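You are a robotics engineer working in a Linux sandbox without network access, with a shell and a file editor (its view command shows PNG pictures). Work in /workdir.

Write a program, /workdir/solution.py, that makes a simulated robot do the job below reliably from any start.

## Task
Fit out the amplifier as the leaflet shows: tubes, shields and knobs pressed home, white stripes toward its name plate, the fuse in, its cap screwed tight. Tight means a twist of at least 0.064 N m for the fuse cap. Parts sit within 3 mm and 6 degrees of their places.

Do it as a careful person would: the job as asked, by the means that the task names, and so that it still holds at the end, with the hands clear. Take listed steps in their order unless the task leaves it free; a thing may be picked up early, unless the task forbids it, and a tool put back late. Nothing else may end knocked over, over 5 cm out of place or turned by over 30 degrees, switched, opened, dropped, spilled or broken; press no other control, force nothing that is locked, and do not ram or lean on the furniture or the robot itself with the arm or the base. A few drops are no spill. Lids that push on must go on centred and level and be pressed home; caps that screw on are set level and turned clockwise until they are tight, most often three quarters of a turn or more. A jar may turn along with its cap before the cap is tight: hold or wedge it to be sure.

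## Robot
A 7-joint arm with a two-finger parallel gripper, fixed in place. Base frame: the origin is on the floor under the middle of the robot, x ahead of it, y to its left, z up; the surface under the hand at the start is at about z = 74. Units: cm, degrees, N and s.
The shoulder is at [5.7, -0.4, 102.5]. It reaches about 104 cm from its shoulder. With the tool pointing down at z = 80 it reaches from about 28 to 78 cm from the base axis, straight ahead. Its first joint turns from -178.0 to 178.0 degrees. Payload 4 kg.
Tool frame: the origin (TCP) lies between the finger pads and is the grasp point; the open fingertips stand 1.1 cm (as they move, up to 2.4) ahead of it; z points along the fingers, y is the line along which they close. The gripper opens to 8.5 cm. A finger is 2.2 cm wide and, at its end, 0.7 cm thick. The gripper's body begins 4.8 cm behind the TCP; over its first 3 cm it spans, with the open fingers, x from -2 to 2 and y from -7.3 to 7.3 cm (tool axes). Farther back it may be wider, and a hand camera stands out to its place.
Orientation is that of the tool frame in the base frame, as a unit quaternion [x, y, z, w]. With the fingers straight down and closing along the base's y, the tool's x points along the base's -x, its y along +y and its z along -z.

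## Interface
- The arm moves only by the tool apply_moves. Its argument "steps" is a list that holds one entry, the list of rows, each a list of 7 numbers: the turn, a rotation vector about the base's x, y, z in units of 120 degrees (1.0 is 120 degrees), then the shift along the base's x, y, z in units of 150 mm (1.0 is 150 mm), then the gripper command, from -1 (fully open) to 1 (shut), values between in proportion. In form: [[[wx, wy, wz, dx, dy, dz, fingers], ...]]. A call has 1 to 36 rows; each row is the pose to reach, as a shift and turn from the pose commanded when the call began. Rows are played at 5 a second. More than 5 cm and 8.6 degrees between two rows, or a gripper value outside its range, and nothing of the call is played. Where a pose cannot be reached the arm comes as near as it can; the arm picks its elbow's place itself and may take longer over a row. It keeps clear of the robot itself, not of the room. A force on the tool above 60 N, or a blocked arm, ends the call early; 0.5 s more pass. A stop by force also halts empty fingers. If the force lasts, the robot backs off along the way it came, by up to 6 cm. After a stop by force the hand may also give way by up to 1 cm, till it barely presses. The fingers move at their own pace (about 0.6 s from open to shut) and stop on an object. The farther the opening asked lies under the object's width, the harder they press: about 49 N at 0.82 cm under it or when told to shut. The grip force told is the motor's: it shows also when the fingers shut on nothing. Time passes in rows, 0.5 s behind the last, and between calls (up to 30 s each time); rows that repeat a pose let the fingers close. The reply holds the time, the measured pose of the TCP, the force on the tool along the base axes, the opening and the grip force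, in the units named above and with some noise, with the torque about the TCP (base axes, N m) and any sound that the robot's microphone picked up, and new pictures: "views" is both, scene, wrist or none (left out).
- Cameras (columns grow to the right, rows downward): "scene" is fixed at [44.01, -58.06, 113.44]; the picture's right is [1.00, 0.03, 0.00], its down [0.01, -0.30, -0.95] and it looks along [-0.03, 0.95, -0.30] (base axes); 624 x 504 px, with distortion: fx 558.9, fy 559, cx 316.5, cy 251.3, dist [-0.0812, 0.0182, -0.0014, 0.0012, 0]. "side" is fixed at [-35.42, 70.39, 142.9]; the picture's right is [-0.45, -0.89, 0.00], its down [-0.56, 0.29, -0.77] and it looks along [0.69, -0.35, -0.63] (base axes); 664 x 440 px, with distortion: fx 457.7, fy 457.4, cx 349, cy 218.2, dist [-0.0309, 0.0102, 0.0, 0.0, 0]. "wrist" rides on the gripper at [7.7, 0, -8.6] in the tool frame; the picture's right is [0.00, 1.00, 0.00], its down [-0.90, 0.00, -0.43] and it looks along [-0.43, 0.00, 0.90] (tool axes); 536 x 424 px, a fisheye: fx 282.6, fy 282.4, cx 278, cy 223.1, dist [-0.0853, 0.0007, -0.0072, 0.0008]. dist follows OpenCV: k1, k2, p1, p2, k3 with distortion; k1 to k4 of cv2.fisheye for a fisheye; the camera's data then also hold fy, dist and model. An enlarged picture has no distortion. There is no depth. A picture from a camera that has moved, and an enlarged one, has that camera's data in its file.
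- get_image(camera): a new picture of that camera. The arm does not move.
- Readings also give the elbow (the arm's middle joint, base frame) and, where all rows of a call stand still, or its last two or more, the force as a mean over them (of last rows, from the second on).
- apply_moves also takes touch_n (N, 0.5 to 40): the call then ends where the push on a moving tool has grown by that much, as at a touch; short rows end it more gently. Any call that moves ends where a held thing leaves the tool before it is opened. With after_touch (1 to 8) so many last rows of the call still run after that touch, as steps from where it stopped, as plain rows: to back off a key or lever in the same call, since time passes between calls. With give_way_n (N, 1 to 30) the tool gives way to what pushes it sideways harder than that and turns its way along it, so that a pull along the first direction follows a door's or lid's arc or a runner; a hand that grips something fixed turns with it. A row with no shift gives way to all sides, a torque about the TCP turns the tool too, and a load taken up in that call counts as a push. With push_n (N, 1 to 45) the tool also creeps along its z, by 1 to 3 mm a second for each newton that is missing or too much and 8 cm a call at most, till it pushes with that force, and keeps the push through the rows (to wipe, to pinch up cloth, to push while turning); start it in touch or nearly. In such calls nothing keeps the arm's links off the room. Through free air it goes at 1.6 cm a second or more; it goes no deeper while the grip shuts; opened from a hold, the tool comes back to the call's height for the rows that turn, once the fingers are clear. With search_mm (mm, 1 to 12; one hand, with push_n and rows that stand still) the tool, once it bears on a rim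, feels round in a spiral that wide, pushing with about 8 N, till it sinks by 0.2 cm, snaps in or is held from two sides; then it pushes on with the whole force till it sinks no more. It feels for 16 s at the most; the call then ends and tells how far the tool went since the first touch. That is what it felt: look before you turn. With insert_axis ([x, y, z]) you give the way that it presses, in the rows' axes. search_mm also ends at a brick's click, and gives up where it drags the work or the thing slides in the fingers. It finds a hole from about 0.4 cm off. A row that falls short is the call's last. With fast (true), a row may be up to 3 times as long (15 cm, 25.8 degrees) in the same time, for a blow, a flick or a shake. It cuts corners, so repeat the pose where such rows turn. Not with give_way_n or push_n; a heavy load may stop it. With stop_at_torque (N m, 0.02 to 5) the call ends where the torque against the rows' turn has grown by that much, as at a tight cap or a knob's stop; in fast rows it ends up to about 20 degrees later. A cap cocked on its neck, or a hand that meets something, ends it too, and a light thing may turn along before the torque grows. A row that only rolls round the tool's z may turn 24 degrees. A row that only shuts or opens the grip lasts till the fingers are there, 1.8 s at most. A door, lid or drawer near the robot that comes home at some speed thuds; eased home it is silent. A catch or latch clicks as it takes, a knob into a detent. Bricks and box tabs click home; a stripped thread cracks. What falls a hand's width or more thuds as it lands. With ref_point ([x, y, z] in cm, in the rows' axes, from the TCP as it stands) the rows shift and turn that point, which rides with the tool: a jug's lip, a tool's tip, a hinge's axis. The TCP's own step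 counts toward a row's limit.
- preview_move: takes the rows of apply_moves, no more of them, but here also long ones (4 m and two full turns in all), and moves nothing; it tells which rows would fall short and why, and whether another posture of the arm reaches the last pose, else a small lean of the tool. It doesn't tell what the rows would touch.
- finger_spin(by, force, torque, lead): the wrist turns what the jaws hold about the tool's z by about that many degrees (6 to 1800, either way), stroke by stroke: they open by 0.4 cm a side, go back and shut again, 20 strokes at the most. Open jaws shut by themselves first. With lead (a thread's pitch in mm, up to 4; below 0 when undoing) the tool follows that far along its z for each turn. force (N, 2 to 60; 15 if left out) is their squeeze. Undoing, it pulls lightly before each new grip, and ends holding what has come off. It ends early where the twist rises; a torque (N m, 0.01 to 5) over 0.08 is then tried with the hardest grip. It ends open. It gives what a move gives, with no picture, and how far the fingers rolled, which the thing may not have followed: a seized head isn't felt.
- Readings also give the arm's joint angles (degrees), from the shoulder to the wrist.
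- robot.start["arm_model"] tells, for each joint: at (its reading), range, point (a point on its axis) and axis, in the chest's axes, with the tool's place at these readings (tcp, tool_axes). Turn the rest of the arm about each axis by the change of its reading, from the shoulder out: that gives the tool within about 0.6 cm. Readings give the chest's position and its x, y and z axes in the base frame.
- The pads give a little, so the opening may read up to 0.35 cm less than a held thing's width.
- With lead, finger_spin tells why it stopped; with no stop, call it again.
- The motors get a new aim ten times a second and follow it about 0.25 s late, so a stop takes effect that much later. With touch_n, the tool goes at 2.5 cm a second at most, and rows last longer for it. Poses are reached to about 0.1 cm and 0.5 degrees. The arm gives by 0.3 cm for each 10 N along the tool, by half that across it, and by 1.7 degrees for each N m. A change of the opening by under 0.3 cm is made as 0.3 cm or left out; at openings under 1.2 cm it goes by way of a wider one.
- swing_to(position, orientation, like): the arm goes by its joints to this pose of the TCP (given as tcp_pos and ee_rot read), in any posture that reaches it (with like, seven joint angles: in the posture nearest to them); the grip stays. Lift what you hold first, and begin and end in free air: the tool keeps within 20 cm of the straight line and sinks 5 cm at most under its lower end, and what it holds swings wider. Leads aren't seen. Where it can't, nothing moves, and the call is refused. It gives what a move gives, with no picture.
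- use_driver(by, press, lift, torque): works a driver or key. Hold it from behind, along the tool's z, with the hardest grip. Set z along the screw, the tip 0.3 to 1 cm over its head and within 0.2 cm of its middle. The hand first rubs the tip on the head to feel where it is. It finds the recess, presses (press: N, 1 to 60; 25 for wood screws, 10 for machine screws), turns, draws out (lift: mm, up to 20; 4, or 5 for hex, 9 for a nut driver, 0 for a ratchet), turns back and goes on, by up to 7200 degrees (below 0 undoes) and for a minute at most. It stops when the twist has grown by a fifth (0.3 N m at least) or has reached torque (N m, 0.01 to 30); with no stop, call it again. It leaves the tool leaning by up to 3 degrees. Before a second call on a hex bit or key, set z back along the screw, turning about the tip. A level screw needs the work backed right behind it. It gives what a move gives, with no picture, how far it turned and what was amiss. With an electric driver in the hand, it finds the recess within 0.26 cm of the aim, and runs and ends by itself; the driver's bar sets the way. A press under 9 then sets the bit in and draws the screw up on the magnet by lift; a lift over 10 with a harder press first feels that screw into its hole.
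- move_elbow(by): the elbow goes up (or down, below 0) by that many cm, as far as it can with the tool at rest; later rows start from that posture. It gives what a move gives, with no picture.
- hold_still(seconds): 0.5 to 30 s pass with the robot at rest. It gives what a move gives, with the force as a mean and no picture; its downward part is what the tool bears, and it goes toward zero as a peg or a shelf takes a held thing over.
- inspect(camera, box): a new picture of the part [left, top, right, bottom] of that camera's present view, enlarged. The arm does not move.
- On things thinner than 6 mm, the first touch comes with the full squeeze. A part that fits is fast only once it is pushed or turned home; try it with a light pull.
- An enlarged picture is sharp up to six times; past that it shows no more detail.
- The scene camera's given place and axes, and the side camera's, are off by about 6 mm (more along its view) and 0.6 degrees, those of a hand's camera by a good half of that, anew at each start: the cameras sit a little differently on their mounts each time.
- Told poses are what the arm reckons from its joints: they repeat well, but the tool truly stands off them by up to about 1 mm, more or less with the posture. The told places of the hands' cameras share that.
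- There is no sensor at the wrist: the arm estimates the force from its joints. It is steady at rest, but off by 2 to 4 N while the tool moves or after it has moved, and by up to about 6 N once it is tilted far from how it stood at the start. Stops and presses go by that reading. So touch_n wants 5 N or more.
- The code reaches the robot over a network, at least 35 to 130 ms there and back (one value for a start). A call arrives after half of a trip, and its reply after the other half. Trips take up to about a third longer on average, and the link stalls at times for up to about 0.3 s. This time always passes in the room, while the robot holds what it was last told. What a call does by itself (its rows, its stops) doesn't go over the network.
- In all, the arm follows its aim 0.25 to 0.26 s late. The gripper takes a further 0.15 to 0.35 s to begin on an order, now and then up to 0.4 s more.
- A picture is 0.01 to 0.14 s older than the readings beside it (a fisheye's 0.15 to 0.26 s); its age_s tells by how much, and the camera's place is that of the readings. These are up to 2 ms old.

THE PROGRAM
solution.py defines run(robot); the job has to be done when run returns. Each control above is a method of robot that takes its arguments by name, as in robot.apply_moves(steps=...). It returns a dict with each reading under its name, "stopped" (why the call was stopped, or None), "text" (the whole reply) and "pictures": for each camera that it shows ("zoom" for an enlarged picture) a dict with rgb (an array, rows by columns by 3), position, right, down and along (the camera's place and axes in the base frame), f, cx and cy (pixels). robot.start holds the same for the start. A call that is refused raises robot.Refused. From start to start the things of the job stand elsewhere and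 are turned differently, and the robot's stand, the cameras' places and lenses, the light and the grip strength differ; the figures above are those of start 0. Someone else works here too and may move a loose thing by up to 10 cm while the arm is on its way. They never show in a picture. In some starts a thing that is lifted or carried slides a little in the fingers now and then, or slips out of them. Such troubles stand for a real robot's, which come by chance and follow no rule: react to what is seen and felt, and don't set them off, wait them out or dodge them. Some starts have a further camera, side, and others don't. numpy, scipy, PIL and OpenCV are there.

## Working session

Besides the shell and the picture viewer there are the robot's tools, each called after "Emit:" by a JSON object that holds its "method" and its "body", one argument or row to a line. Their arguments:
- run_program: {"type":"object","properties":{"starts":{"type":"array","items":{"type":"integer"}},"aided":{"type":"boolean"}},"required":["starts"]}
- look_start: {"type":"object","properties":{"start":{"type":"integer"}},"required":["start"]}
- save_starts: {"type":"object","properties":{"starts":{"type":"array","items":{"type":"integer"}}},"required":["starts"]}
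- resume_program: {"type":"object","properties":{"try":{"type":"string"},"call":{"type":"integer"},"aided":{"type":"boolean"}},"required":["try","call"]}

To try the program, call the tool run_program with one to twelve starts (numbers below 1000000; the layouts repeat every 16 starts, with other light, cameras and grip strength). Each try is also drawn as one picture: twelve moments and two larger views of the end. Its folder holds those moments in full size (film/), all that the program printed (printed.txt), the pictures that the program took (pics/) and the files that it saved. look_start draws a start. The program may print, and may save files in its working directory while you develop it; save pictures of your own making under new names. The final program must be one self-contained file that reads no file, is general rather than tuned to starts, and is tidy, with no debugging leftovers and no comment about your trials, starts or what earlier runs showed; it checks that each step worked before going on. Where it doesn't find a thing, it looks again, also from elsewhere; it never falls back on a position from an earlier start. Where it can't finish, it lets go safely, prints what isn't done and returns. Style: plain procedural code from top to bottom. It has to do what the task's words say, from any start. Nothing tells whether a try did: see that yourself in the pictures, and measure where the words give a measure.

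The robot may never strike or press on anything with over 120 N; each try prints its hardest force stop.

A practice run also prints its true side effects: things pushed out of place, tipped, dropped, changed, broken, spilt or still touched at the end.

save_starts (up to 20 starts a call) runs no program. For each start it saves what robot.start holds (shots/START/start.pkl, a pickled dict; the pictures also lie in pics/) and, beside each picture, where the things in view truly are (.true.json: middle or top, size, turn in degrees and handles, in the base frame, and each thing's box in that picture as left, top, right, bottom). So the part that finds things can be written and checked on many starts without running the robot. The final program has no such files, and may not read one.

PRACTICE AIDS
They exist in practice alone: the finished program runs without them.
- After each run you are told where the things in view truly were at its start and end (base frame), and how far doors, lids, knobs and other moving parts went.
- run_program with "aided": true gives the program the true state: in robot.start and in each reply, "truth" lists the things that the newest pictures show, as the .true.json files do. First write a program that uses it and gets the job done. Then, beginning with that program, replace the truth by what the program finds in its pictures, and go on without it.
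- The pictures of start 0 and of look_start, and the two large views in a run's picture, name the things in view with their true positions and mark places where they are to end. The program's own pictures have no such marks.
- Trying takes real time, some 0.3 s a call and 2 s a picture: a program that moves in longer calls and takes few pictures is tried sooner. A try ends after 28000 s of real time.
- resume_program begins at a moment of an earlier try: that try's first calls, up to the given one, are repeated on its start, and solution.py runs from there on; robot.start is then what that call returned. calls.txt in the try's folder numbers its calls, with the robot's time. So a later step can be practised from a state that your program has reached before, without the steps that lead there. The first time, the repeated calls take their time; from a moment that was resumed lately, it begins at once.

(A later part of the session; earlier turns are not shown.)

```bash
cd /workdir && cat src/50_vision.py src/55_amplifier.py
```

```text
# ---------------------------------------------------------------- pictures

def read_picture(job, picture):
    """A picture of the hand camera with its told pose and its edge field."""
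    rgb = picture["rgb"].astype(np.float32)
    tone = cv2.GaussianBlur(np.sqrt(rgb + 8), (0, 0), 1.25)
    detail = 1.5 * (tone - cv2.GaussianBlur(tone, (0, 0), 3.0))
    across, down = (cv2.Sobel(detail, cv2.CV_32F, *order, scale=1 / 8) for order in ((1, 0), (0, 1)))
    power = np.sum(across ** 2 + down ** 2, axis=2)
    faint = max(2.4 * np.sqrt(np.percentile(power, 35)), 0.045)
    field = np.dstack([np.sum(across ** 2 - down ** 2, axis=2), 2 * np.sum(across * down, axis=2)])
    axes = Rotation.from_matrix(np.array([picture[name] for name in ("right", "down", "along")]).T).as_matrix()
    return SimpleNamespace(rgb=rgb, tone=tone, faint=faint, fields={0: field / (power + faint ** 2)[..., None]},
                           told=pose(axes, picture["position"]), opening=job.reading["finger_gap"],
                           focus=np.array([picture["f"], picture.get("fy", picture["f"])]),
                           centre=np.array([picture["cx"], picture["cy"]]), fisheye=picture.get("dist"))


def camera_pose(job, shot):
    return shot.told @ job.camera_error


def shot_tool(shot):
    """Where the tool stood when the picture was taken."""
    return shot.told @ inverse(CAMERA_MOUNT)


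def project(shot, points):
    """Pixels of points given in the camera's axes."""
    if shot.fisheye is None:
        return points[..., :2] / np.maximum(points[..., 2:], 0.1) * shot.focus + shot.centre
    slant = np.arctan2(np.linalg.norm(points[..., :2], axis=-1), points[..., 2])
    bent = slant * np.polyval([*shot.fisheye[::-1], 1], slant ** 2)
    return unit(points[..., :2]) * bent[..., None] * shot.focus + shot.centre


def sample(image, pixels):
    """The image's values at these pixels (any array of them); zero outside it."""
    flat = np.ascontiguousarray(pixels, np.float32).reshape(-1, 2)
    padded = np.zeros((len(flat) // 1024 + 1, 1024, 2), np.float32)
    padded.reshape(-1, 2)[:len(flat)] = flat
    values = cv2.remap(image, padded, None, cv2.INTER_LINEAR)
    return values.reshape((-1,) + image.shape[2:])[:len(flat)].reshape(pixels.shape[:-1] + image.shape[2:])


def in_picture(shot, pixels, border=3):
    return np.all((pixels > border) & (pixels < np.array(shot.rgb.shape[1::-1]) - 1 - border), axis=-1)


def snap(job, point, size):
    """An enlarged picture of the hand camera that shows a ball of this radius round the point."""
    rest(job)
    local = place(inverse(job.aim @ CAMERA_MOUNT @ job.camera_error), point)
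    rim = local + size * unit(np.cross(local, ring(np.arange(0, 360, 45))))
    pixels = project(job.lens, rim)
    middle, half = (pixels.max(0) + pixels.min(0)) / 2, np.maximum(np.ptp(pixels, axis=0) / 2, 42)
    limit = np.array(job.lens.rgb.shape[1::-1])
    corners = np.concatenate([np.clip(middle - half, 0, limit - 40), np.clip(middle + half, 40, limit)])
    reply = job.robot.inspect(camera="wrist", box=[int(round(value)) for value in corners])
    return read_picture(job, reply["pictures"]["zoom"])


def view_candidates(job, point, reach):
    """Tool poses that have the point in the free part of the hand camera's view, and the ways to their cameras."""
    outward = bearing(point - place(job.chest, job.arm["point"][1]))
    leans = np.vstack([[0, 0], grid(outward + np.arange(0, 360, 60), [16, 32])])
    tools = (turn(ring(leans[:, 0] + 90), -leans[:, 1])[:, None]
             @ turn(EZ, outward + 180 + np.arange(-150, 151, 30)) @ FINGERS_DOWN).reshape(-1, 4, 4)
    tools = np.concatenate([tools, pose(job.aim[:3, :3])[None]])
    sights = unit(np.array([[0, -0.1, 1], [0, -0.45, 1], [-0.38, -0.25, 1], [0.38, -0.25, 1]]))
    tools, sights = np.repeat(tools, len(sights), axis=0), np.tile(sights, (len(tools), 1))
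    cameras = tools @ CAMERA_MOUNT
    ways = -(cameras[:, :3, :3] @ sights[..., None])[..., 0]
    return shift(point + reach * ways - cameras[:, :3, 3]) @ tools, ways


def look_at(job, point, size, reach, wanted=EZ, earlier=(), without=(), eagerness=1.0):
    """Goes where the hand camera sees the point, from near the wanted side and not as in the earlier shots."""
    tools, ways = view_candidates(job, point, reach)
    joints, cost = postures(job, tools)
    cost = cost + eagerness * angle(ways, wanted) / 20 + np.abs(joints - job.reading["joint angles"]).max(axis=1) / 70
    for shot in earlier:
        cost += np.maximum(34 - angle(ways, shot.told[:3, 3] - point), 0) / 4
    things, screens = obstacles(job), obstacles(job, without)
    probes = point + np.vstack([[0, 0, 0.3], ring(np.arange(0, 360, 60)) * min(0.4 * size, 1.5) + 0.3 * EZ])
    order = np.argsort(cost)[:min(np.isfinite(cost).sum(), 200)]
    cost[order] += [6 * out_of_sight(screens, probes, point + reach * way).mean() for way in ways[order]]
    for index in order[np.argsort(cost[order])]:
        if hand_clearance(job, tools[index:index + 1], job.reading["finger_gap"], things)[0] > 2.0:
            travel(job, tools[index])
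            return snap(job, point, size)
    if reach > 40:
        raise Trouble("no place to look from")
    return look_at(job, point, size, reach + 6, wanted, earlier, without, eagerness)


# ---------------------------------------------------------------- fitting outlines to pictures

def self_hidden(shape, points, eye):
    """Which points the shape's own opaque pieces hide from the eye, all in the shape's frame."""
    foot, head, lower, upper = shape.opaque.T[:, :, None]
    rays = eye - points
    ends = (np.stack([foot + 0.01, head - 0.01]) - points[:, 2]) / (rays[:, 2] + 1e-9)
    enter, leave = np.maximum(ends.min(axis=0), 0), np.minimum(ends.max(axis=0), 1)
    closest = -np.sum(points[:, :2] * rays[:, :2], axis=1) / (np.sum(rays[:, :2] ** 2, axis=1) + 1e-9)
    spots = points + np.stack([enter, leave, np.clip(closest, enter, leave)])[..., None] * rays
    radius = lower + (upper - lower) * (spots[..., 2] - foot) / (head - foot)
    return np.any((enter < leave) & (np.hypot(spots[..., 0], spots[..., 1]) < radius - 0.02), axis=(0, 1))


def round_outline(shape, eye, spacing):
    """Points on the edges that a round shape shows to the eye, and the edges' directions there."""
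    points, directions = [], []
    for height, radius in shape.rims:
        spokes = ring(np.linspace(0, 360, int(2 * np.pi * radius / spacing) + 4, endpoint=False))
        points.append(spokes * radius + height * EZ)
        directions.append(spokes[:, [1, 0, 2]] * [-1, 1, 0])
    for foot, head, lower, upper in shape.sides:
        taper = (upper - lower) / (head - foot)
        cosine = (lower + taper * (eye[2] - foot)) / max(np.hypot(eye[0], eye[1]), 1e-6)
        if abs(cosine) < 1:
            count = int((head - foot) * np.hypot(*unit(eye - foot * EZ)[:2]) / spacing) + 1
            heights = foot + (np.arange(count)[:, None] + 0.5) / count * (head - foot)
            for spoke in ring(bearing(eye) + np.degrees(np.arccos(cosine)) * np.array([-1, 1])):
                points.append(spoke * (lower + taper * (heights - foot)) + heights * EZ)
                directions.append(np.tile(unit(spoke * taper + EZ), (count, 1)))
    points, directions = np.vstack(points), np.vstack(directions)
    shown = ~self_hidden(shape, points, eye)
    return points[shown], directions[shown]


def polygon_outline(corners, spacing):
    """Points along the sides of a closed polygon, and the sides' directions."""
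    points, directions = [], []
    for start, end in zip(corners, np.roll(corners, -1, axis=0)):
        count = int(np.linalg.norm(end - start) / spacing) + 1
        points.append(start + (np.arange(count)[:, None] + 0.5) / count * (end - start))
        directions.append(np.tile(unit(end - start), (count, 1)))
    return np.vstack(points), np.vstack(directions)


def in_view(job, shot, points, screens, border=3):
    """Which points of the room lie in the picture, hidden neither by the screens nor by the fingers."""
    camera = camera_pose(job, shot)
    shown = in_picture(shot, project(shot, place(inverse(camera), points)), border)
    if shown.any():
        fingers = hand_boxes(shot.opening, shot_tool(shot))[:9]
        fingers = [(frame, half + 0.1, is_round) for frame, half, is_round in fingers]
        shown[shown] = ~out_of_sight([*screens, *fingers], points[shown], camera[:3, 3])
    return shown


def drawn(shot, points, directions):
    """Pixels and edge normals of outline points given in the camera's axes."""
    pixels = project(shot, points)
    along = unit(project(shot, points + 0.01 * directions) - pixels)
    return pixels, along[..., ::-1] * [1, -1]


def edge_match(shot, pixels, normals, blur=0):
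    """From -1 to 1 for each pixel: how clearly an edge with that normal passes within about blur pixels."""
    if blur not in shot.fields:
        shot.fields[blur] = cv2.GaussianBlur(shot.fields[0], (0, 0), blur)
    field = sample(shot.fields[blur], pixels)
    return field[..., 0] * (normals[..., 0] ** 2 - normals[..., 1] ** 2) + field[..., 1] * 2 * normals.prod(axis=-1)


def nearest_edges(shot, pixels, normals, width):
    """How far along each normal the most likely edge lies, within width pixels, and how clear it is."""
    steps = np.arange(-width - 1, width + 2)
    lines = pixels[:, None] + steps[:, None] * normals[:, None]
    sideways = 1.5 * normals[:, None, ::-1] * [1, -1]
    profile = sum(sample(shot.tone, lines + side * sideways) for side in (-1, 0, 1)) / 3
    slope = np.linalg.norm(profile[:, 2:] - profile[:, :-2], axis=2) / 2
    before, here, after = slope[:, :-2], slope[:, 1:-1], slope[:, 2:]
    clear = here ** 2 / (here ** 2 + shot.faint ** 2) * (here >= before) * (here >= after)
    clear *= in_picture(shot, lines[:, :1]) & in_picture(shot, lines[:, -1:])
    best = (np.arange(len(pixels)), np.argmax(clear * here ** 0.3 * np.exp(-(steps[2:-2] / width) ** 2), axis=1))
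    between_pixels = 0.5 * (before - after)[best] / np.minimum((before + after - 2 * here)[best], -1e-6)
    return steps[2:-2][best[1]] + np.clip(between_pixels, -1, 1), clear[best]


def fit_outline(shots, outline, placing, spread, reaches, first=0.0):
    """Finds the values that lay a model's outline on the pictures' edges.

    placing(values) gives the model's pose in each shot's camera, outline(shot, pose) its visible edge points;
    spread is how far each value is expected to stray from zero, reaches how far to seek edges, round by round.
    """
    spread = np.asarray(spread, float)
    values = np.zeros(len(spread)) + first
    for reach in reaches:
        frames = placing(values)
        nudged = np.array([placing(values + 0.001 * row) for row in np.eye(len(spread))])
        slopes, gaps, weights = [], [], []
        for index, (shot, frame) in enumerate(zip(shots, frames)):
            points, directions = outline(shot, frame)
            if len(points) < 5:
                continue
            seen = place(frame, points)
            scale = shot.focus[0] / np.median(seen[:, 2])
            pixels, normals = drawn(shot, seen, directions @ frame[:3, :3].T)
            offsets, clear = nearest_edges(shot, pixels, normals, max(3, int(reach * scale)))
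            moved = project(shot, place(nudged[:, index], points)) - pixels
            slopes.append(np.sum(moved * normals, axis=2).T / 0.001 / scale)
            gaps.append(offsets / scale)
            weights.append(clear)
        if not slopes:
            break
        slopes, gaps, weights = np.vstack(slopes), np.concatenate(gaps), np.concatenate(weights)
        step = np.zeros(len(spread))
        for tolerance in reach * np.array([1.0, 0.6, 0.4, 0.3, 0.25]):
            trust = weights / (1 + ((gaps - slopes @ step) / tolerance) ** 2) ** 2 / (0.03 + 0.5 * reach) ** 2
            step = np.linalg.solve(slopes.T @ (trust[:, None] * slopes) + np.diag(spread ** -2),
                                   slopes.T @ (trust * gaps) - values / spread ** 2)
        values = values + step
    return values


def best_slide(shot, outline, frame, span):
    """The shift across the view, up to span each way, that lays the outline best on the picture's edges."""
    points, directions = outline(shot, frame)
    if len(points) < 5:
        return np.zeros(3)
    seen = place(frame, points)
    pixels, normals = drawn(shot, seen, directions @ frame[:3, :3].T)
    scale = shot.focus[0] / np.median(seen[:, 2])
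    slides = grid(*[np.linspace(-span, span, 2 * int(span * scale / 3) + 3)] * 2)
    matches = edge_match(shot, pixels + scale * slides[:, None], normals, blur=1.5).mean(axis=1)
    return shot.told[:3, :3] @ np.append(slides[np.argmax(matches)], 0)


def outline_matches(shots, outline, frames):
    """The edge match of each visible outline point, for the model at these poses in the shots' cameras."""
    matches = [np.zeros(0)]
    for shot, frame in zip(shots, frames):
        points, directions = outline(shot, frame)
        if len(points):
            matches.append(edge_match(shot, *drawn(shot, place(frame, points), directions @ frame[:3, :3].T)))
    return np.concatenate(matches)


def visible_outline(job, edges, screens):
    """An outline for fit_outline from edges(eye), without what is hidden or outside the picture."""
    def outline(shot, frame):
        points, directions = edges(inverse(frame)[:3, 3])
        shown = in_view(job, shot, place(camera_pose(job, shot) @ frame, points), screens)
        return points[shown], directions[shown]
    return outline


def in_cameras(job, shots, frame):
    return np.array([inverse(camera_pose(job, shot)) @ frame for shot in shots])


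# ---------------------------------------------------------------- finding the amplifier

def socket_edges(eye):
    """The outer rims of the six sockets' tops, in the amplifier's frame."""
    spokes = ring(np.arange(0, 360, 10))
    points = [spot + spokes * shape.radius for shape, spot in FITTINGS[:6]]
    return np.vstack(points), np.tile(np.cross(EZ, spokes), (6, 1))


def guess_amplifier(job, shot):
    """The likeliest poses of the amplifier in one wide picture, from the pattern of its sockets."""
    cell, count = 0.25, 400
    origin = shot.told[:3, 3] * [1, 1, 0] - cell * count / 2 * np.array([1, 1, 0])
    cells = origin + np.pad(grid(np.arange(count), np.arange(count)) * cell, ((0, 0), (0, 1)))
    to_camera = inverse(camera_pose(job, shot))
    roundness = {}
    for shape, spot in FITTINGS[0], FITTINGS[3]:
        total = 0
        for radius in shape.radius, shape.rims[:, 1].min():
            for spoke in ring(np.arange(0, 360, 30)):
                pixels, normals = drawn(shot, place(to_camera, cells + spoke * radius + spot[2] * EZ),
                                        to_camera[:3, :3] @ np.cross(EZ, spoke))
                total = total + edge_match(shot, pixels, normals, blur=0.7)
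        roundness[shape.radius] = cv2.dilate(np.sqrt(np.maximum(total, 0)).reshape(count, count), np.ones((2, 2)))
    guesses = []
    for heading in range(0, 360, 3):
        total = sum(np.roll(roundness[shape.radius], -np.round(place(turn(EZ, heading), spot)[:2] / cell).astype(int),
                            axis=(0, 1)) for shape, spot in FITTINGS[:6])
        guesses.append((total.max(), shift(cells[np.argmax(total)]) @ turn(EZ, heading)))
    return [frame for _, frame in sorted(guesses, key=lambda guess: -guess[0])[:4]]


def fit_amplifier(job, shots, frame, reaches, screens=()):
    """The amplifier's pose near the given one that suits the shots, and how well its sockets match there."""
    def placed(values):
        return frame @ twist([values[0], values[1], values[2], 0, 0, values[3]])

    outline = visible_outline(job, socket_edges, screens)
    frame = placed(fit_outline(shots, outline, lambda values: in_cameras(job, shots, placed(values)), [1, 1, 0.5, 3], reaches))
    matches = outline_matches(shots, outline, in_cameras(job, shots, frame))
    return frame, matches.sum() / max(len(matches), 100 * len(shots))


def calibrate(job, shots):
    """Fits how the hand camera truly sits, together with the amplifier's pose; tells how well the sockets match."""
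    outline = visible_outline(job, socket_edges, [])
    sockets = BIG_SOCKETS + SMALL_SOCKETS
    seen = []
    for shot, frame in zip(shots, in_cameras(job, shots, job.amp)):
        frame, _ = fit_amplifier(job, [shot], shift(best_slide(shot, outline, frame, 1.8)) @ job.amp, [0.2, 0.15, 0.1])
        seen.append(unit(place(in_cameras(job, [shot], frame)[0], sockets)))
    amp = pose(job.amp[:3, :3], job.amp[:3, 3] * [1, 1, 0])
    spread = np.array([0.4, 0.4, 0.5, 0.5, 0.5, 0.5, 1, 1, 0.03, 2])

    def placing(values):
        job.camera_error = twist(values[:6])
        job.amp = amp @ twist([values[6], values[7], values[8], 0, 0, values[9]])
        return in_cameras(job, shots, job.amp)

    def misfit(values):
        return np.append(800 * (unit(place(placing(values), sockets)) - seen), values / spread)

    rough = least_squares(misfit, np.zeros(10), loss="soft_l1").x
    values = fit_outline(shots, outline, placing, spread, [0.15, 0.1, 0.08, 0.06], rough)
    return min(outline_matches([shot], outline, [frame]).mean() for shot, frame in zip(shots, placing(values)))


def wide_views(job):
    """Wide pictures from where the hand stands, then from high above the table, all round the robot's front."""
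    yield job.lens
    shoulder = place(job.chest, job.arm["point"][1])
    here = bearing(job.aim[:3, 3] - shoulder)
    for heading in sorted(range(-90, 91, 30), key=lambda heading: abs(heading - here)):
        travel(job, shift(shoulder * [1, 1, 0] + 42 * ring(heading) + 108 * EZ) @ turn(EZ, heading + 180)
               @ turn(EY, 20) @ FINGERS_DOWN)
        rest(job)
        yield read_picture(job, job.robot.get_image(camera="wrist")["pictures"]["wrist"])


def find_amplifier(job):
    """Finds the amplifier by its sockets, and calibrates the hand camera on them."""
    for shot in wide_views(job):
        frame, match = max((fit_amplifier(job, [shot], guess, [0.6, 0.4, 0.3]) for guess in guess_amplifier(job, shot)),
                           key=lambda result: result[1])
        if match < 0.35:
            continue
        sockets = place(frame, [0, 2, 81.3])
        overview = look_at(job, sockets, 13, 36)
        frame, match = max((fit_amplifier(job, [overview], guess, [0.6, 0.4, 0.2]) for guess in guess_amplifier(job, overview)),
                           key=lambda result: result[1])
        if match < 0.45:
            continue
        unknown, job.amp, sockets = job.unexplored, frame, place(frame, [0, 2, 81.3])
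        job.unexplored = [box(frame, (-80, 80), (20, 80), (0, 102)), box(frame, (-80, -19), (-40, 20), (0, 88)),
                          box(frame, (19, 80), (-40, 20), (0, 88))]
        outward = bearing(sockets - place(job.chest, job.arm["point"][1]))
        side = 1 if job.reading["joint angles"][6] > 0 else -1
        shots = [overview]
        for heading, height, reach in ((125, 45, 25), (70, 75, 22), (0, 55, 26), (-70, 45, 23), (-125, 70, 30)):
            way = ring(outward + side * heading) + np.tan(np.radians(height)) * EZ
            shots.append(look_at(job, sockets, 9, reach, way, eagerness=4))
        if calibrate(job, shots) > 0.45:
            return
        job.amp, job.unexplored, job.camera_error = None, unknown, np.eye(4)
    raise Trouble("the amplifier was not found")


def find_polygon(job, shots, corners, xs, ys, headings):
    """The pose, among these places in the amplifier's frame, of a thing with this rim; None if it is not there."""
    points, directions = polygon_outline(corners, 3.0)
    choices = grid(xs, ys, headings)
    frames = job.amp @ shift(choices * [1, 1, 0]) @ turn(EZ, choices[:, 2])
    total = 0
    for shot in shots:
        seen = inverse(camera_pose(job, shot)) @ frames
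        pixels, normals = drawn(shot, place(seen, points), directions @ np.swapaxes(seen[:, :3, :3], 1, 2))
        total = total + edge_match(shot, pixels, normals, blur=shot.focus[0] / 110).sum(axis=1)
    outline = visible_outline(job, lambda eye: polygon_outline(corners, 1.0), [])
    fits = []
    for frame in frames[np.argsort(-total)[:6]]:
        def placed(values):
            return frame @ twist([values[0], values[1], 0, 0, 0, values[2]])

        frame = placed(fit_outline(shots, outline, lambda values: in_cameras(job, shots, placed(values)),
                                   [1, 1, 3], [0.8, 0.6, 0.3]))
        matches = outline_matches(shots, outline, in_cameras(job, shots, frame))
        fits.append((matches.sum() / max(len(matches), 80), frame))
    match, frame = max(fits, key=lambda fit: fit[0])
    return frame if match > 0.4 else None
```

```bash
cd /workdir && cat src/60_parts.py src/70_planning.py src/90_main.py dev/common.py dev/stock.py dev/off.py
```

```text
# ---------------------------------------------------------------- finding the parts

def middle(shape, frame):
    return place(frame, shape.length / 2 * EZ)


def tilt(frame):
    return angle(frame[..., :3, 2], EZ)


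def colour_map(shot, colour):
    """From -1 to 1 for each pixel: how well it shows that colour."""
    if colour not in shot.fields:
        red, green, blue = np.moveaxis(cv2.GaussianBlur(shot.rgb, (0, 0), 1.0) + 3, 2, 0)
        brightest = np.maximum(np.maximum(red, green), blue)
        level = np.median(brightest)
        shot.fields[colour] = np.clip({
            "black": lambda: (0.62 - brightest / level) / 0.15,
            "metal": lambda: np.minimum(brightest / level - 0.4, blue / brightest - 0.45) / 0.15,
            "red": lambda: (0.47 - green / red) / 0.12,
            "yellow": lambda: np.minimum(0.45 - blue / green, green / red - 0.5) / 0.1,
        }[colour](), -1, 1).astype(np.float32)
    return shot.fields[colour]


def painted_spots(shape, eye):
    """For each painted piece that the eye sees: its colour and points on it."""
    spokes = ring(np.arange(0, 360, 30))
    for (foot, head, lower, upper), colour in shape.paint:
        share = np.array([0.2, 0.5, 0.8])[:, None, None]
        points = spokes * (lower + share * (upper - lower)) + (foot + share * (head - foot)) * EZ
        facing = np.sum(unit(spokes * (head - foot) + (lower - upper) * EZ) * unit(eye - points), axis=-1)
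        if np.any(facing > 0.3):
            yield colour, points[facing > 0.3]


def part_outline(job, shape, screens):
    return visible_outline(job, lambda eye: round_outline(shape, eye, min(0.25, shape.radius / 4)), screens)


def part_match(job, shots, shape, frame, screens):
    """From about 0 to 1: how well the shots show such a part at this pose, by its edges and its colours."""
    frames = in_cameras(job, shots, frame)
    edges = outline_matches(shots, part_outline(job, shape, screens), frames)
    colours = [np.ones(1)]
    for shot, seen in zip(shots, frames):
        for colour, points in painted_spots(shape, inverse(seen)[:3, 3]):
            points = points[in_view(job, shot, place(frame, points), screens)]
            colours.append(sample(colour_map(shot, colour), project(shot, place(seen, points))))
    return edges.sum() / (len(edges) + 8) - 0.2 * (1 - np.concatenate(colours).mean())


def nudged(shape, frame, values):
    """The part shifted along its own axes and tipped about its middle."""
    return frame @ shift(shape.length / 2 * EZ) @ twist([*values, 0]) @ shift(-shape.length / 2 * EZ)


def fit_part(job, shots, shape, frame, screens, reaches, spread=(0.5, 0.5, 0.5, 10, 10)):
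    """The part's pose near the given one that suits the shots best, and its match."""
    values = fit_outline(shots, part_outline(job, shape, screens),
                         lambda values: in_cameras(job, shots, nudged(shape, frame, values)), spread, reaches)
    frame = nudged(shape, frame, values)
    return frame, part_match(job, shots, shape, frame, screens)


def resting_turns(shape):
    """Ways in which the part may be turned where it rests, with its middle at the origin."""
    tilts = [30, 60, 90, 105, 125, 150] if shape.length < 3 * shape.radius else [76, 90, 104]
    ways = grid(tilts, np.linspace(0, 360, int(5 * shape.length) + 8, endpoint=False))
    ways = ways if shape.holes else np.vstack([ways, grid([0, 180], [0])])
    return turn(EZ, ways[:, 1]) @ turn(EY, ways[:, 0]) @ shift(-shape.length / 2 * EZ)


def rough_poses(job, shots, shape, spots):
    """For each way of resting, the spot of a small patch where the part suits the shots best: (match, pose)."""
    keel = np.array([[max(lower, upper), 0, height] for foot, head, lower, upper in shape.hull
                     for height in np.linspace(foot, head, int((head - foot) / 1.5) + 2)])
    views = [(shot, inverse(camera_pose(job, shot))) for shot in shots]
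    for frame in resting_turns(shape):
        underside = spots[:, None] + place(frame, keel)
        middles = spots + np.max(surface_height(job, underside) - underside[..., 2], axis=1)[:, None] * EZ
        centre = np.median(middles, axis=0)
        matches = 0
        for shot, to_camera in views:
            seen = to_camera @ shift(centre) @ frame
            eye = inverse(seen)[:3, 3]
            points, directions = round_outline(shape, eye, 0.22 * np.sqrt(shape.length * shape.radius))
            pixels, normals = drawn(shot, place(seen, points), directions @ seen[:3, :3].T)
            slides = (project(shot, place(to_camera, middles)) - project(shot, place(to_camera, centre)))[:, None]
            blur = round(0.15 * shot.focus[0] / place(to_camera, spots[0])[2])
            matches = matches + blur / 2 * edge_match(shot, pixels + slides, normals, blur).mean(axis=1)
            colours = [sample(colour_map(shot, colour), project(shot, place(seen, points[::2])) + slides)
                       for colour, points in painted_spots(shape, eye)]
            matches -= 0.2 * (1 - np.hstack(colours).mean(axis=1)) if colours else 0
        yield matches.max(), shift(middles[np.argmax(matches)]) @ frame


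def overlap(shape, frame, things):
    """How deep the part's core reaches into the things."""
    axis = place(frame, np.outer(np.linspace(0.6, shape.length - 0.6, 9), EZ))
    return 0.5 * min(shape.radius, 1.0) - clearance(things, axis[None])[0]


def sightings(job, shots, kinds, point, span, without=()):
    """Fitted poses of such parts within span of the point, clear of all that is known: (match, kind, pose), best first."""
    things = obstacles(job, without)
    found = []
    for kind in sorted(set(kinds)):
        shape = SHAPES[kind]
        spots = np.pad(grid(*[np.arange(-6, 6.1, 0.25)] * 2), ((0, 0), (0, 1)))
        spots = point + spots[np.linalg.norm(spots, axis=1) < span + 0.3 * shape.length]
        spots[:, 2] = surface_height(job, spots)
        spots = spots[clearance(things, (spots + EZ)[:, None]) > 0.4]
        tried = []
        for _, frame in sorted(rough_poses(job, shots, shape, spots), key=lambda guess: -guess[0]) if len(spots) else ():
            if len(tried) < 5 and all(angle(frame[:3, 2], other[:3, 2]) > 25 or distance(frame, other) > 2 for other in tried):
                tried.append(frame)
                frame, match = fit_part(job, shots, shape, frame, things, [0.5, 0.4, 0.3, 0.2, 0.12, 0.08])
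                if overlap(shape, frame, things) < 0:
                    found.append((match, kind, frame))
    return sorted(found, key=lambda sighting: (0.2 - sighting[0]) * SHAPES[sighting[1]].length ** 0.6)


def oddness(job, shot, spots, things):
    """How little the surfaces at these spots look bare in the shot, from 0 to 1; -1 where it does not show them."""
    to_camera = inverse(camera_pose(job, shot))
    brightness = np.log(cv2.GaussianBlur(shot.rgb, (0, 0), 1.2).sum(axis=2) + 30)
    contrast = cv2.morphologyEx(brightness, cv2.MORPH_GRADIENT, np.ones((5, 5)))
    odd = np.maximum(np.clip((contrast - 0.12) / 0.15, 0, 1), np.clip(colour_map(shot, "black"), 0, 1) / 4)
    shown = in_view(job, shot, spots + 0.1 * EZ, things, border=8)
    return np.where(shown, sample(odd, project(shot, place(to_camera, spots))), -1)


def odd_places(job, shots, low, high, highest):
    """Places of an area (in the amplifier's frame) where the shots show something unexplained, the oddest first."""
    xs, ys = np.arange(low[0], high[0], 0.3), np.arange(low[1], high[1], 0.3)
    spots = place(job.amp, grid(xs, ys, [0]))
    spots[:, 2] = surface_height(job, spots)
    levels = spots[:, 2].reshape(len(xs), len(ys))
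    plain = (ndimage.morphological_gradient(levels, 3) == 0) & (levels < highest)
    for hole in place(job.amp, BIG_HOLES + SMALL_HOLES + FUSE_HOLES):
        plain &= np.linalg.norm(spots - hole, axis=1).reshape(levels.shape) > 1.3
    things = [(frame, half + 0.15 * is_round, is_round) for frame, half, is_round in obstacles(job)]
    total, weight = np.zeros(levels.shape), np.zeros(levels.shape)
    for shot in shots:
        odd = oddness(job, shot, spots, things).reshape(levels.shape)
        steepness = unit(shot.told[:3, 3] - spots)[:, 2].reshape(levels.shape) ** 20
        trust = ndimage.binary_erosion(odd >= 0) * plain * steepness
        total, weight = total + trust * odd, weight + trust
    density = (ndimage.gaussian_filter(total / (weight + 1e-6), 2.5)
               / (0.3 + 0.7 * ndimage.gaussian_filter(1.0 * (weight > 1e-6), 2.5)))
    peaks = np.flatnonzero((density == ndimage.maximum_filter(density, 9)) & (density > 0.12))
    return [(density.flat[peak], spots[peak] + EZ) for peak in peaks[np.argsort(-density.flat[peaks])]]


def in_hole(job, shape, hole):
    return job.amp @ shift(np.array(hole) - shape.sink * EZ)


def standing_sightings(job, shots, kinds):
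    """Fitted poses of such parts in the holes made for them, the best first: (match, kind, pose)."""
    things = obstacles(job)
    found = []
    for kind in set(kinds):
        shape = SHAPES[kind]
        for hole in shape.holes:
            frame, match = fit_part(job, shots, shape, in_hole(job, shape, hole), things, [0.15, 0.1], (0.05, 0.05, 0.03, 1, 1))
            found.append((match, kind, frame))
    return sorted(found, key=lambda sighting: -sighting[0])


def missing_kinds(job):
    """The kinds of parts that the job needs and whose places are not known."""
    missing = [kind for kind, _ in STEPS]
    for part in job.parts:
        missing.remove(part.kind)
    return missing


def accept(job, found):
    """Takes the clear sightings of missing parts into the list of parts."""
    for match, kind, frame in found:
        shape = SHAPES[kind]
        others = [thing for part in job.parts for thing in hull_drums(part.shape, part.pose)]
        if match > SURE_MATCH and kind in missing_kinds(job) and overlap(shape, frame, others) < 0:
            job.parts.append(SimpleNamespace(kind=kind, shape=shape, pose=frame, fitted=False, stripe_seen=False))
            log(job, "found", kind, round(match, 2), where(job, job.parts[-1]))


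def survey(job, low, high):
    """Pictures from above of an area of the amplifier's frame, lane by lane."""
    xs, ys = (np.linspace(start, end, 2 * int(np.ceil((end - start) / 23)) + 1)[1::2] for start, end in zip(low, high))
    return [look_at(job, place(job.amp, [x, y, 76]), 16, 37, eagerness=2)
            for lane, y in enumerate(ys) for x in xs[::-1 if lane % 2 else 1]]


def identify_parts(job, shots, low, high, highest):
    """Finds missing parts in an area that the shots show: in their holes, then by close looks at all that is odd."""
    accept(job, standing_sightings(job, shots, missing_kinds(job)))
    visited = []
    for least in (0.55, 0.4, 0.25):
        places = [spot for density, spot in odd_places(job, shots, low, high, highest) if density > least][:20]
        while places and missing_kinds(job):
            spot = places.pop(int(np.argmin(np.linalg.norm(places - job.aim[:3, 3], axis=1))) if least > 0.5 else 0)
            known = [thing for part in job.parts for thing in hull_drums(part.shape, part.pose)]
            if clearance(known, spot[None, None])[0] < 0.9 or any(np.linalg.norm(spot - other) < 1.5 for other in visited):
                continue
            visited.append(spot)
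            close = [look_at(job, spot, 7.5, 25)]
            close.append(look_at(job, spot, 7.5, 25, earlier=close))
            accept(job, sightings(job, close, missing_kinds(job), spot, 1.6))
        if not missing_kinds(job):
            break


def take_stock(job):
    """Surveys the table: the leaflet and the basket, which the hand has to keep clear of, and all the parts."""
    shots = survey(job, *WORK_AREA)
    amp = job.amp
    back = [look_at(job, place(amp, [x, 28, 86]), 24, 42, amp[:3, :3] @ [0, -0.6, 1]) for x in (-8, 14)]
    leaflet = find_polygon(job, back + shots[-4:-1], LEAFLET_FACE, np.arange(-30, 30), np.arange(15, 34, 0.7), np.arange(-24, 25, 2))
    side = [look_at(job, place(amp, [52, 18, 80]), 24, 42)]
    basket = find_polygon(job, side + shots[4:7], BASKET_RIM, np.arange(44, 66, 0.8), np.arange(5, 32, 0.8), np.arange(-90, 90, 3))
    job.bystanders = [box(amp, (-120, -58), (-12, 80), (0, 115))]
    job.bystanders += [box(amp, (-40, 40), (20, 80), (0, 101))] if leaflet is None else [
        box(leaflet @ shift(LEAFLET_FACE[0] * EZ) @ turn(EX, -30), (-21, 21), (0, 9), (-0.3, 30.1))]
    job.bystanders += [box(amp, (38, 80), (2, 60), (0, 86))] if basket is None else [
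        box(basket, (-12.6, 12.6), (-15.6, 15.6), (0, 83)), box(basket, (-10, 10), (-12, 12), (0, 86))]
    job.unexplored = [box(amp, (-80, 80), (-40, 40), (0, 82))]
    identify_parts(job, shots, *WORK_AREA, highest=78)
    job.unexplored = []


# ---------------------------------------------------------------- choosing grasps

ROLLS = np.arange(0, 360, 15)


def grasp_kinds(shape, pitches):
    """Sound ways to hold the part between the pads: the tool's poses in the part's frame, and what each costs.

    A pitch is the angle between the hand and the part's axis; 0 takes it from above.
    """
    low, high = shape.grip
    heights = np.linspace(low + 0.2, high - 0.1, 7)
    choices = grid(pitches, heights, [0.3, 0.55, 0.85, 1.2], [0, 180])
    tools = (shift(choices[:, 1:2] * EZ) @ turn(EY, choices[:, 0]) @ FINGERS_DOWN @ turn(EZ, choices[:, 3])
             @ shift((choices[:, 2:3] - fingertip_reach(shape.width)) * EZ))
    line = np.outer(np.linspace(low, high, 60), EZ)
    x, _, z = np.moveaxis(place(inverse(tools), line) - fingertip_reach(shape.width) * EZ, -1, 0)
    contact = ((np.abs(x) < 1.05) & (z < -0.05) & (z > -3.7)).mean(axis=1) * (high - low)
    points, margins = hand_points(shape.width)
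    room = clearance(hull_drums(shape, np.eye(4)), place(tools, points), margins - 0.1 * (margins == 0.1))
    cost = 2 / (contact + 0.01) + 0.3 / choices[:, 2] * np.sin(np.radians(choices[:, 0])) ** 2
    sound = (room > -0.07) & (contact > 0.65)
    return tools[sound], cost[sound]


def pose_costs(job, tools, widths, things):
    """What it costs to have the hand at each of these poses with these openings; infinite where it can't be."""
    flat = tools.reshape(-1, 4, 4)
    cost, room = np.full(len(flat), np.inf), np.zeros(len(flat))
    open_ones = np.flatnonzero(flat[:, 2, 2] < -0.4)
    for tool in job.refused:
        open_ones = open_ones[(distance(flat[open_ones], tool) > 8) | (np.sum(flat[open_ones, :3, :3] * tool[:3, :3], axis=(1, 2)) < 2.85)]
    corners = np.vstack([place(frame, grid(*[[-1, 1]] * 3) * half) for frame, half, _ in hand_boxes(widths[0])[:2]])
    points, margins = hand_points(widths[1])
    for points, margins in ((corners, 0.0), (np.vstack([corners, points]), np.append(np.zeros(len(corners)), margins))):
        room[open_ones] = clearance(things, place(flat[open_ones], points), margins, cap=1.2)
        open_ones = open_ones[room[open_ones] > 0.14]
    if len(open_ones):
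        reachable = flat[open_ones]
        strain = np.maximum(postures(job, reachable)[1], postures(job, shift(3.5 * EZ) @ reachable @ shift(-2 * EZ))[1])
        cost[open_ones] = strain + 0.5 / room[open_ones] + (angle(reachable[:, :3, 2], -EZ) / 50) ** 2
    return cost.reshape(tools.shape[:-2])


def best_move(job, part, pitches, goals, spin_cost=0.0, pitch_cost=0.0):
    """The cheapest way to bring the part to one of the goals (cost, pose), which it may reach spun about its axis.

    Returns the grasp in the part's frame, the fingers' opening round it and the goal as it is reached, or None.
    """
    shape = part.shape
    things = obstacles(job, [part])
    kinds, kind_cost = grasp_kinds(shape, pitches)
    kind_cost = kind_cost + pitch_cost * angle(kinds[:, :3, 2], -EZ)
    grasps = turn(EZ, ROLLS)[None] @ kinds[:, None]
    spins = (ROLLS[None] - ROLLS[:, None]) % 360
    best = (np.inf, None)
    for play_cost, opening in ((0, shape.width + 1.1), (1.5, shape.width + 0.55)):
        if best[0] < play_cost + 6:
            break
        taking = pose_costs(job, part.pose @ grasps, (shape.width, opening), things) + kind_cost[:, None] + play_cost
        chosen = []
        for index in np.argsort(taking.min(axis=1))[:np.isfinite(taking.min(axis=1)).sum()]:
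            if sum(np.allclose(kinds[index, :3, :3], kinds[other, :3, :3]) for other in chosen) < 3:
                chosen.append(index)
        for goal_cost, goal in goals if chosen else ():
            leaving = pose_costs(job, goal @ grasps[chosen], (shape.width, opening), things)
            total = goal_cost + taking[chosen][:, :, None] + leaving[:, None] + spin_cost(spins)
            kind, first, last = np.unravel_index(np.argmin(total), total.shape)
            if total.min() < best[0]:
                best = (total.min(), (grasps[chosen[kind], first], opening, goal @ turn(EZ, spins[first, last])))
    job.last = best[0]
    return best[1]


def free_spots(job, part, room):
    """Up to three level spots on the board with this much room round them, handy for the arm: (cost, spot)."""
    spots = place(job.amp, grid(np.arange(-35, 36), np.arange(-13, 14), [0]))
    spots[:, 2] = surface_height(job, spots)
    around = spots[:, None] + room * ring(np.arange(0, 360, 30))
    level = np.all(surface_height(job, around) == spots[:, 2:], axis=1) & (spots[:, 2] < CHASSIS_TOP)
    holes = place(job.amp, BIG_HOLES + SMALL_HOLES + FUSE_HOLES)
    spots = spots[level & (np.linalg.norm(spots[:, None] - holes, axis=2).min(axis=1) > room + 1)]
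    others = [thing for thing in obstacles(job, [part]) if thing[0][2, 3] + thing[1][2] > BOARD_TOP + 0.1 and thing[1][1] != 11]
    free = clearance(others, (spots + EZ)[:, None], cap=room + 6) - room
    reach = np.linalg.norm((spots - place(job.chest, job.arm["point"][1]))[:, :2], axis=1)
    cost = 6 / np.maximum(free, 0.1) + (np.abs(reach - 48) / 12) ** 2 + np.linalg.norm(spots - part.pose[:3, 3], axis=1) / 50
    found = []
    for index in np.argsort(cost):
        if free[index] > 0.8 and len(found) < 3 and all(np.linalg.norm(spots[index] - spot) > 6 for _, spot in found):
            found.append((cost[index], spots[index]))
    return found


def stands(job, part):
    """Upright poses to set the part down in: free holes for a part on pins, else free spots (cost, pose)."""
    if not part.shape.holes:
        return [(cost, shift(spot)) for cost, spot in free_spots(job, part, part.shape.radius + 0.5)]
    others = [other.pose for other in job.parts if other is not part]
    frames = [in_hole(job, part.shape, hole) for hole in part.shape.holes]
    return [(np.hypot(*frame[:2, 3]) / 6, frame) for frame in frames if all(distance(frame, other) > 2.5 for other in others)]


def beds(job, part):
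    """Lying poses on free spots, with the part's head to the robot's side (cost, pose)."""
    shape = part.shape
    shoulder = place(job.chest, job.arm["point"][1])
    return [(cost + abs(swerve) / 90, shift(spot + shape.radius * EZ) @ turn(EZ, bearing(shoulder - spot) + swerve)
             @ turn(EY, 90) @ shift(-shape.length / 2 * EZ))
            for cost, spot in free_spots(job, part, max(shape.length / 2, shape.radius) + 0.3) for swerve in (-80, -40, 40, 80)]


def plan_move(job, part, home):
    """The next move for the part: home if it stands upright, else onto its foot, else to lie where it can be stood up.

    Returns the grasp, the fingers' opening, the goal and whether that is its home.
    """
    def any_spin(spins):
        return 0 * spins

    def stripe_in_line(spins):
        return np.where(spins == 0, 0, np.inf)

    def stripe_to_front(spins):
        return np.abs(wrapped(spins)) / 120

    shape, slant = part.shape, tilt(part.pose)
    if slant < 8 and (part.stripe_seen or not shape.stripe):
        pitches = [0] if part.kind == "fuse cap" else [0, 8, 16]
        move = best_move(job, part, pitches, [(0, home)], stripe_in_line if shape.stripe else any_spin, pitch_cost=0.25)
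        if move:
            return *move, True
    if slant < 130:
        pitches = [0, 15, 30] if slant < 8 else [0, 15, 30, 45] if slant < 60 else [35, 45, 55, 63]
        goals = [(cost, goal) for cost, goal in stands(job, part) if slant > 8 or distance(goal, part.pose) > 3]
        move = best_move(job, part, pitches, goals, stripe_to_front if shape.stripe and shape.holes else any_spin)
        if move:
            return *move, False
    move = best_move(job, part, [45, 60, 75, 90, 105, 117, 125, 135, 145], beds(job, part), any_spin)
    if move:
        return *move, False
    raise Trouble(f"no way to take the {part.kind}")


def start_job(robot):
    start = robot.start
    job = SimpleNamespace(robot=robot, arm={name: np.array(value, float) for name, value in start["arm_model"].items()},
                          chest=pose(np.array(start["chest axes"]).T, start["chest position"]), opening=FULL_OPENING,
                          camera_error=np.eye(4), amp=None, parts=[], held=None, in_hand=None,
                          bystanders=[], refused=[], unexplored=[box(np.eye(4), (-200, 200), (-200, 200), (0, 100.5))])
    note(job, start)
    job.lens = read_picture(job, start["pictures"]["wrist"])
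    return job


import pickle, time


def keep(name, job, shots, **more):
    slim = [SimpleNamespace(rgb=s.rgb.astype(np.uint8), told=s.told, opening=s.opening, focus=s.focus, centre=s.centre, fisheye=s.fisheye) for s in shots]
    pickle.dump(dict(shots=slim, amp=job.amp, camera_error=job.camera_error, arm=job.arm, chest=job.chest, bystanders=job.bystanders,
                     parts=[{k: v for k, v in vars(p).items() if k != "shape"} for p in job.parts], **more), open(name, "wb"))


def log(job, *words):
    with open("log.txt", "a") as file:
        print(f"{job.reading.get('t', 0):6.1f} c{time.process_time():.0f}", *words, file=file)


def where(job, part):
    frame = inverse(job.amp) @ part.pose
    return f"foot {np.round(frame[:3, 3], 2).tolist()} tilt {tilt(frame):.1f} az {bearing(frame[:3, 2]):.0f} spin {bearing(frame[:3, 0]):.1f}"


def run(robot):
    job = start_job(robot)
    find_amplifier(job)
    log(job, "amp", job.amp[:3, 3].round(2))
    take_stock(job)
    keep("stock.pkl", job, [])
    print("missing", missing_kinds(job), "cpu", round(time.process_time()))
"""offline helpers: exec'd on top of the library"""
import sys, pickle, json, time, glob, re, os
sys.path.insert(0, '/workdir')
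for _f in sorted(glob.glob('/workdir/src/*.py')):
    exec(compile(open(_f).read(), _f, 'exec'))
from mont import mont
np.set_printoptions(precision=2, suppress=True, linewidth=200)

def blank_job(start=0):
    s = pickle.load(open(f'/workdir/shots/{start % 16}/start.pkl', 'rb'))
    return start_job(SimpleNamespace(start=s))

def load_png(job, f, opening=8.5):
    c = json.load(open(f[:-4] + '.json')); c['rgb'] = cv2.imread(f)[..., ::-1]
    job.reading = dict(job.reading, finger_gap=opening)
    s = read_picture(job, c); s.name = f
    return s

def revive(job, s):
    c = dict(rgb=s.rgb, right=s.told[:3, 0], down=s.told[:3, 1], along=s.told[:3, 2], position=s.told[:3, 3], f=s.focus[0], fy=s.focus[1], cx=s.centre[0], cy=s.centre[1], dist=s.fisheye)
    job.reading = dict(job.reading, finger_gap=s.opening)
    return read_picture(job, c)

def load_pkl(f):
    d = pickle.load(open(f, 'rb'))
    job = blank_job(); job.amp, job.camera_error, job.arm, job.chest = d['amp'], d['camera_error'], d['arm'], d['chest']
    return job, [revive(job, s) for s in d['shots']], d

def canvas(shot, scale=1):
    im = np.ascontiguousarray(shot.rgb[..., ::-1].astype(np.uint8))
    return cv2.resize(im, None, fx=scale, fy=scale, interpolation=cv2.INTER_CUBIC) if scale != 1 else im

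def dots(im, shot, local, colour=(0, 255, 0), scale=1):
    for u in (project(shot, local) + 0.5) * scale - 0.5:
        if 0 <= u[0] < im.shape[1] - 1 and 0 <= u[1] < im.shape[0] - 1:
            im[int(round(u[1])), int(round(u[0]))] = colour
    return im
```

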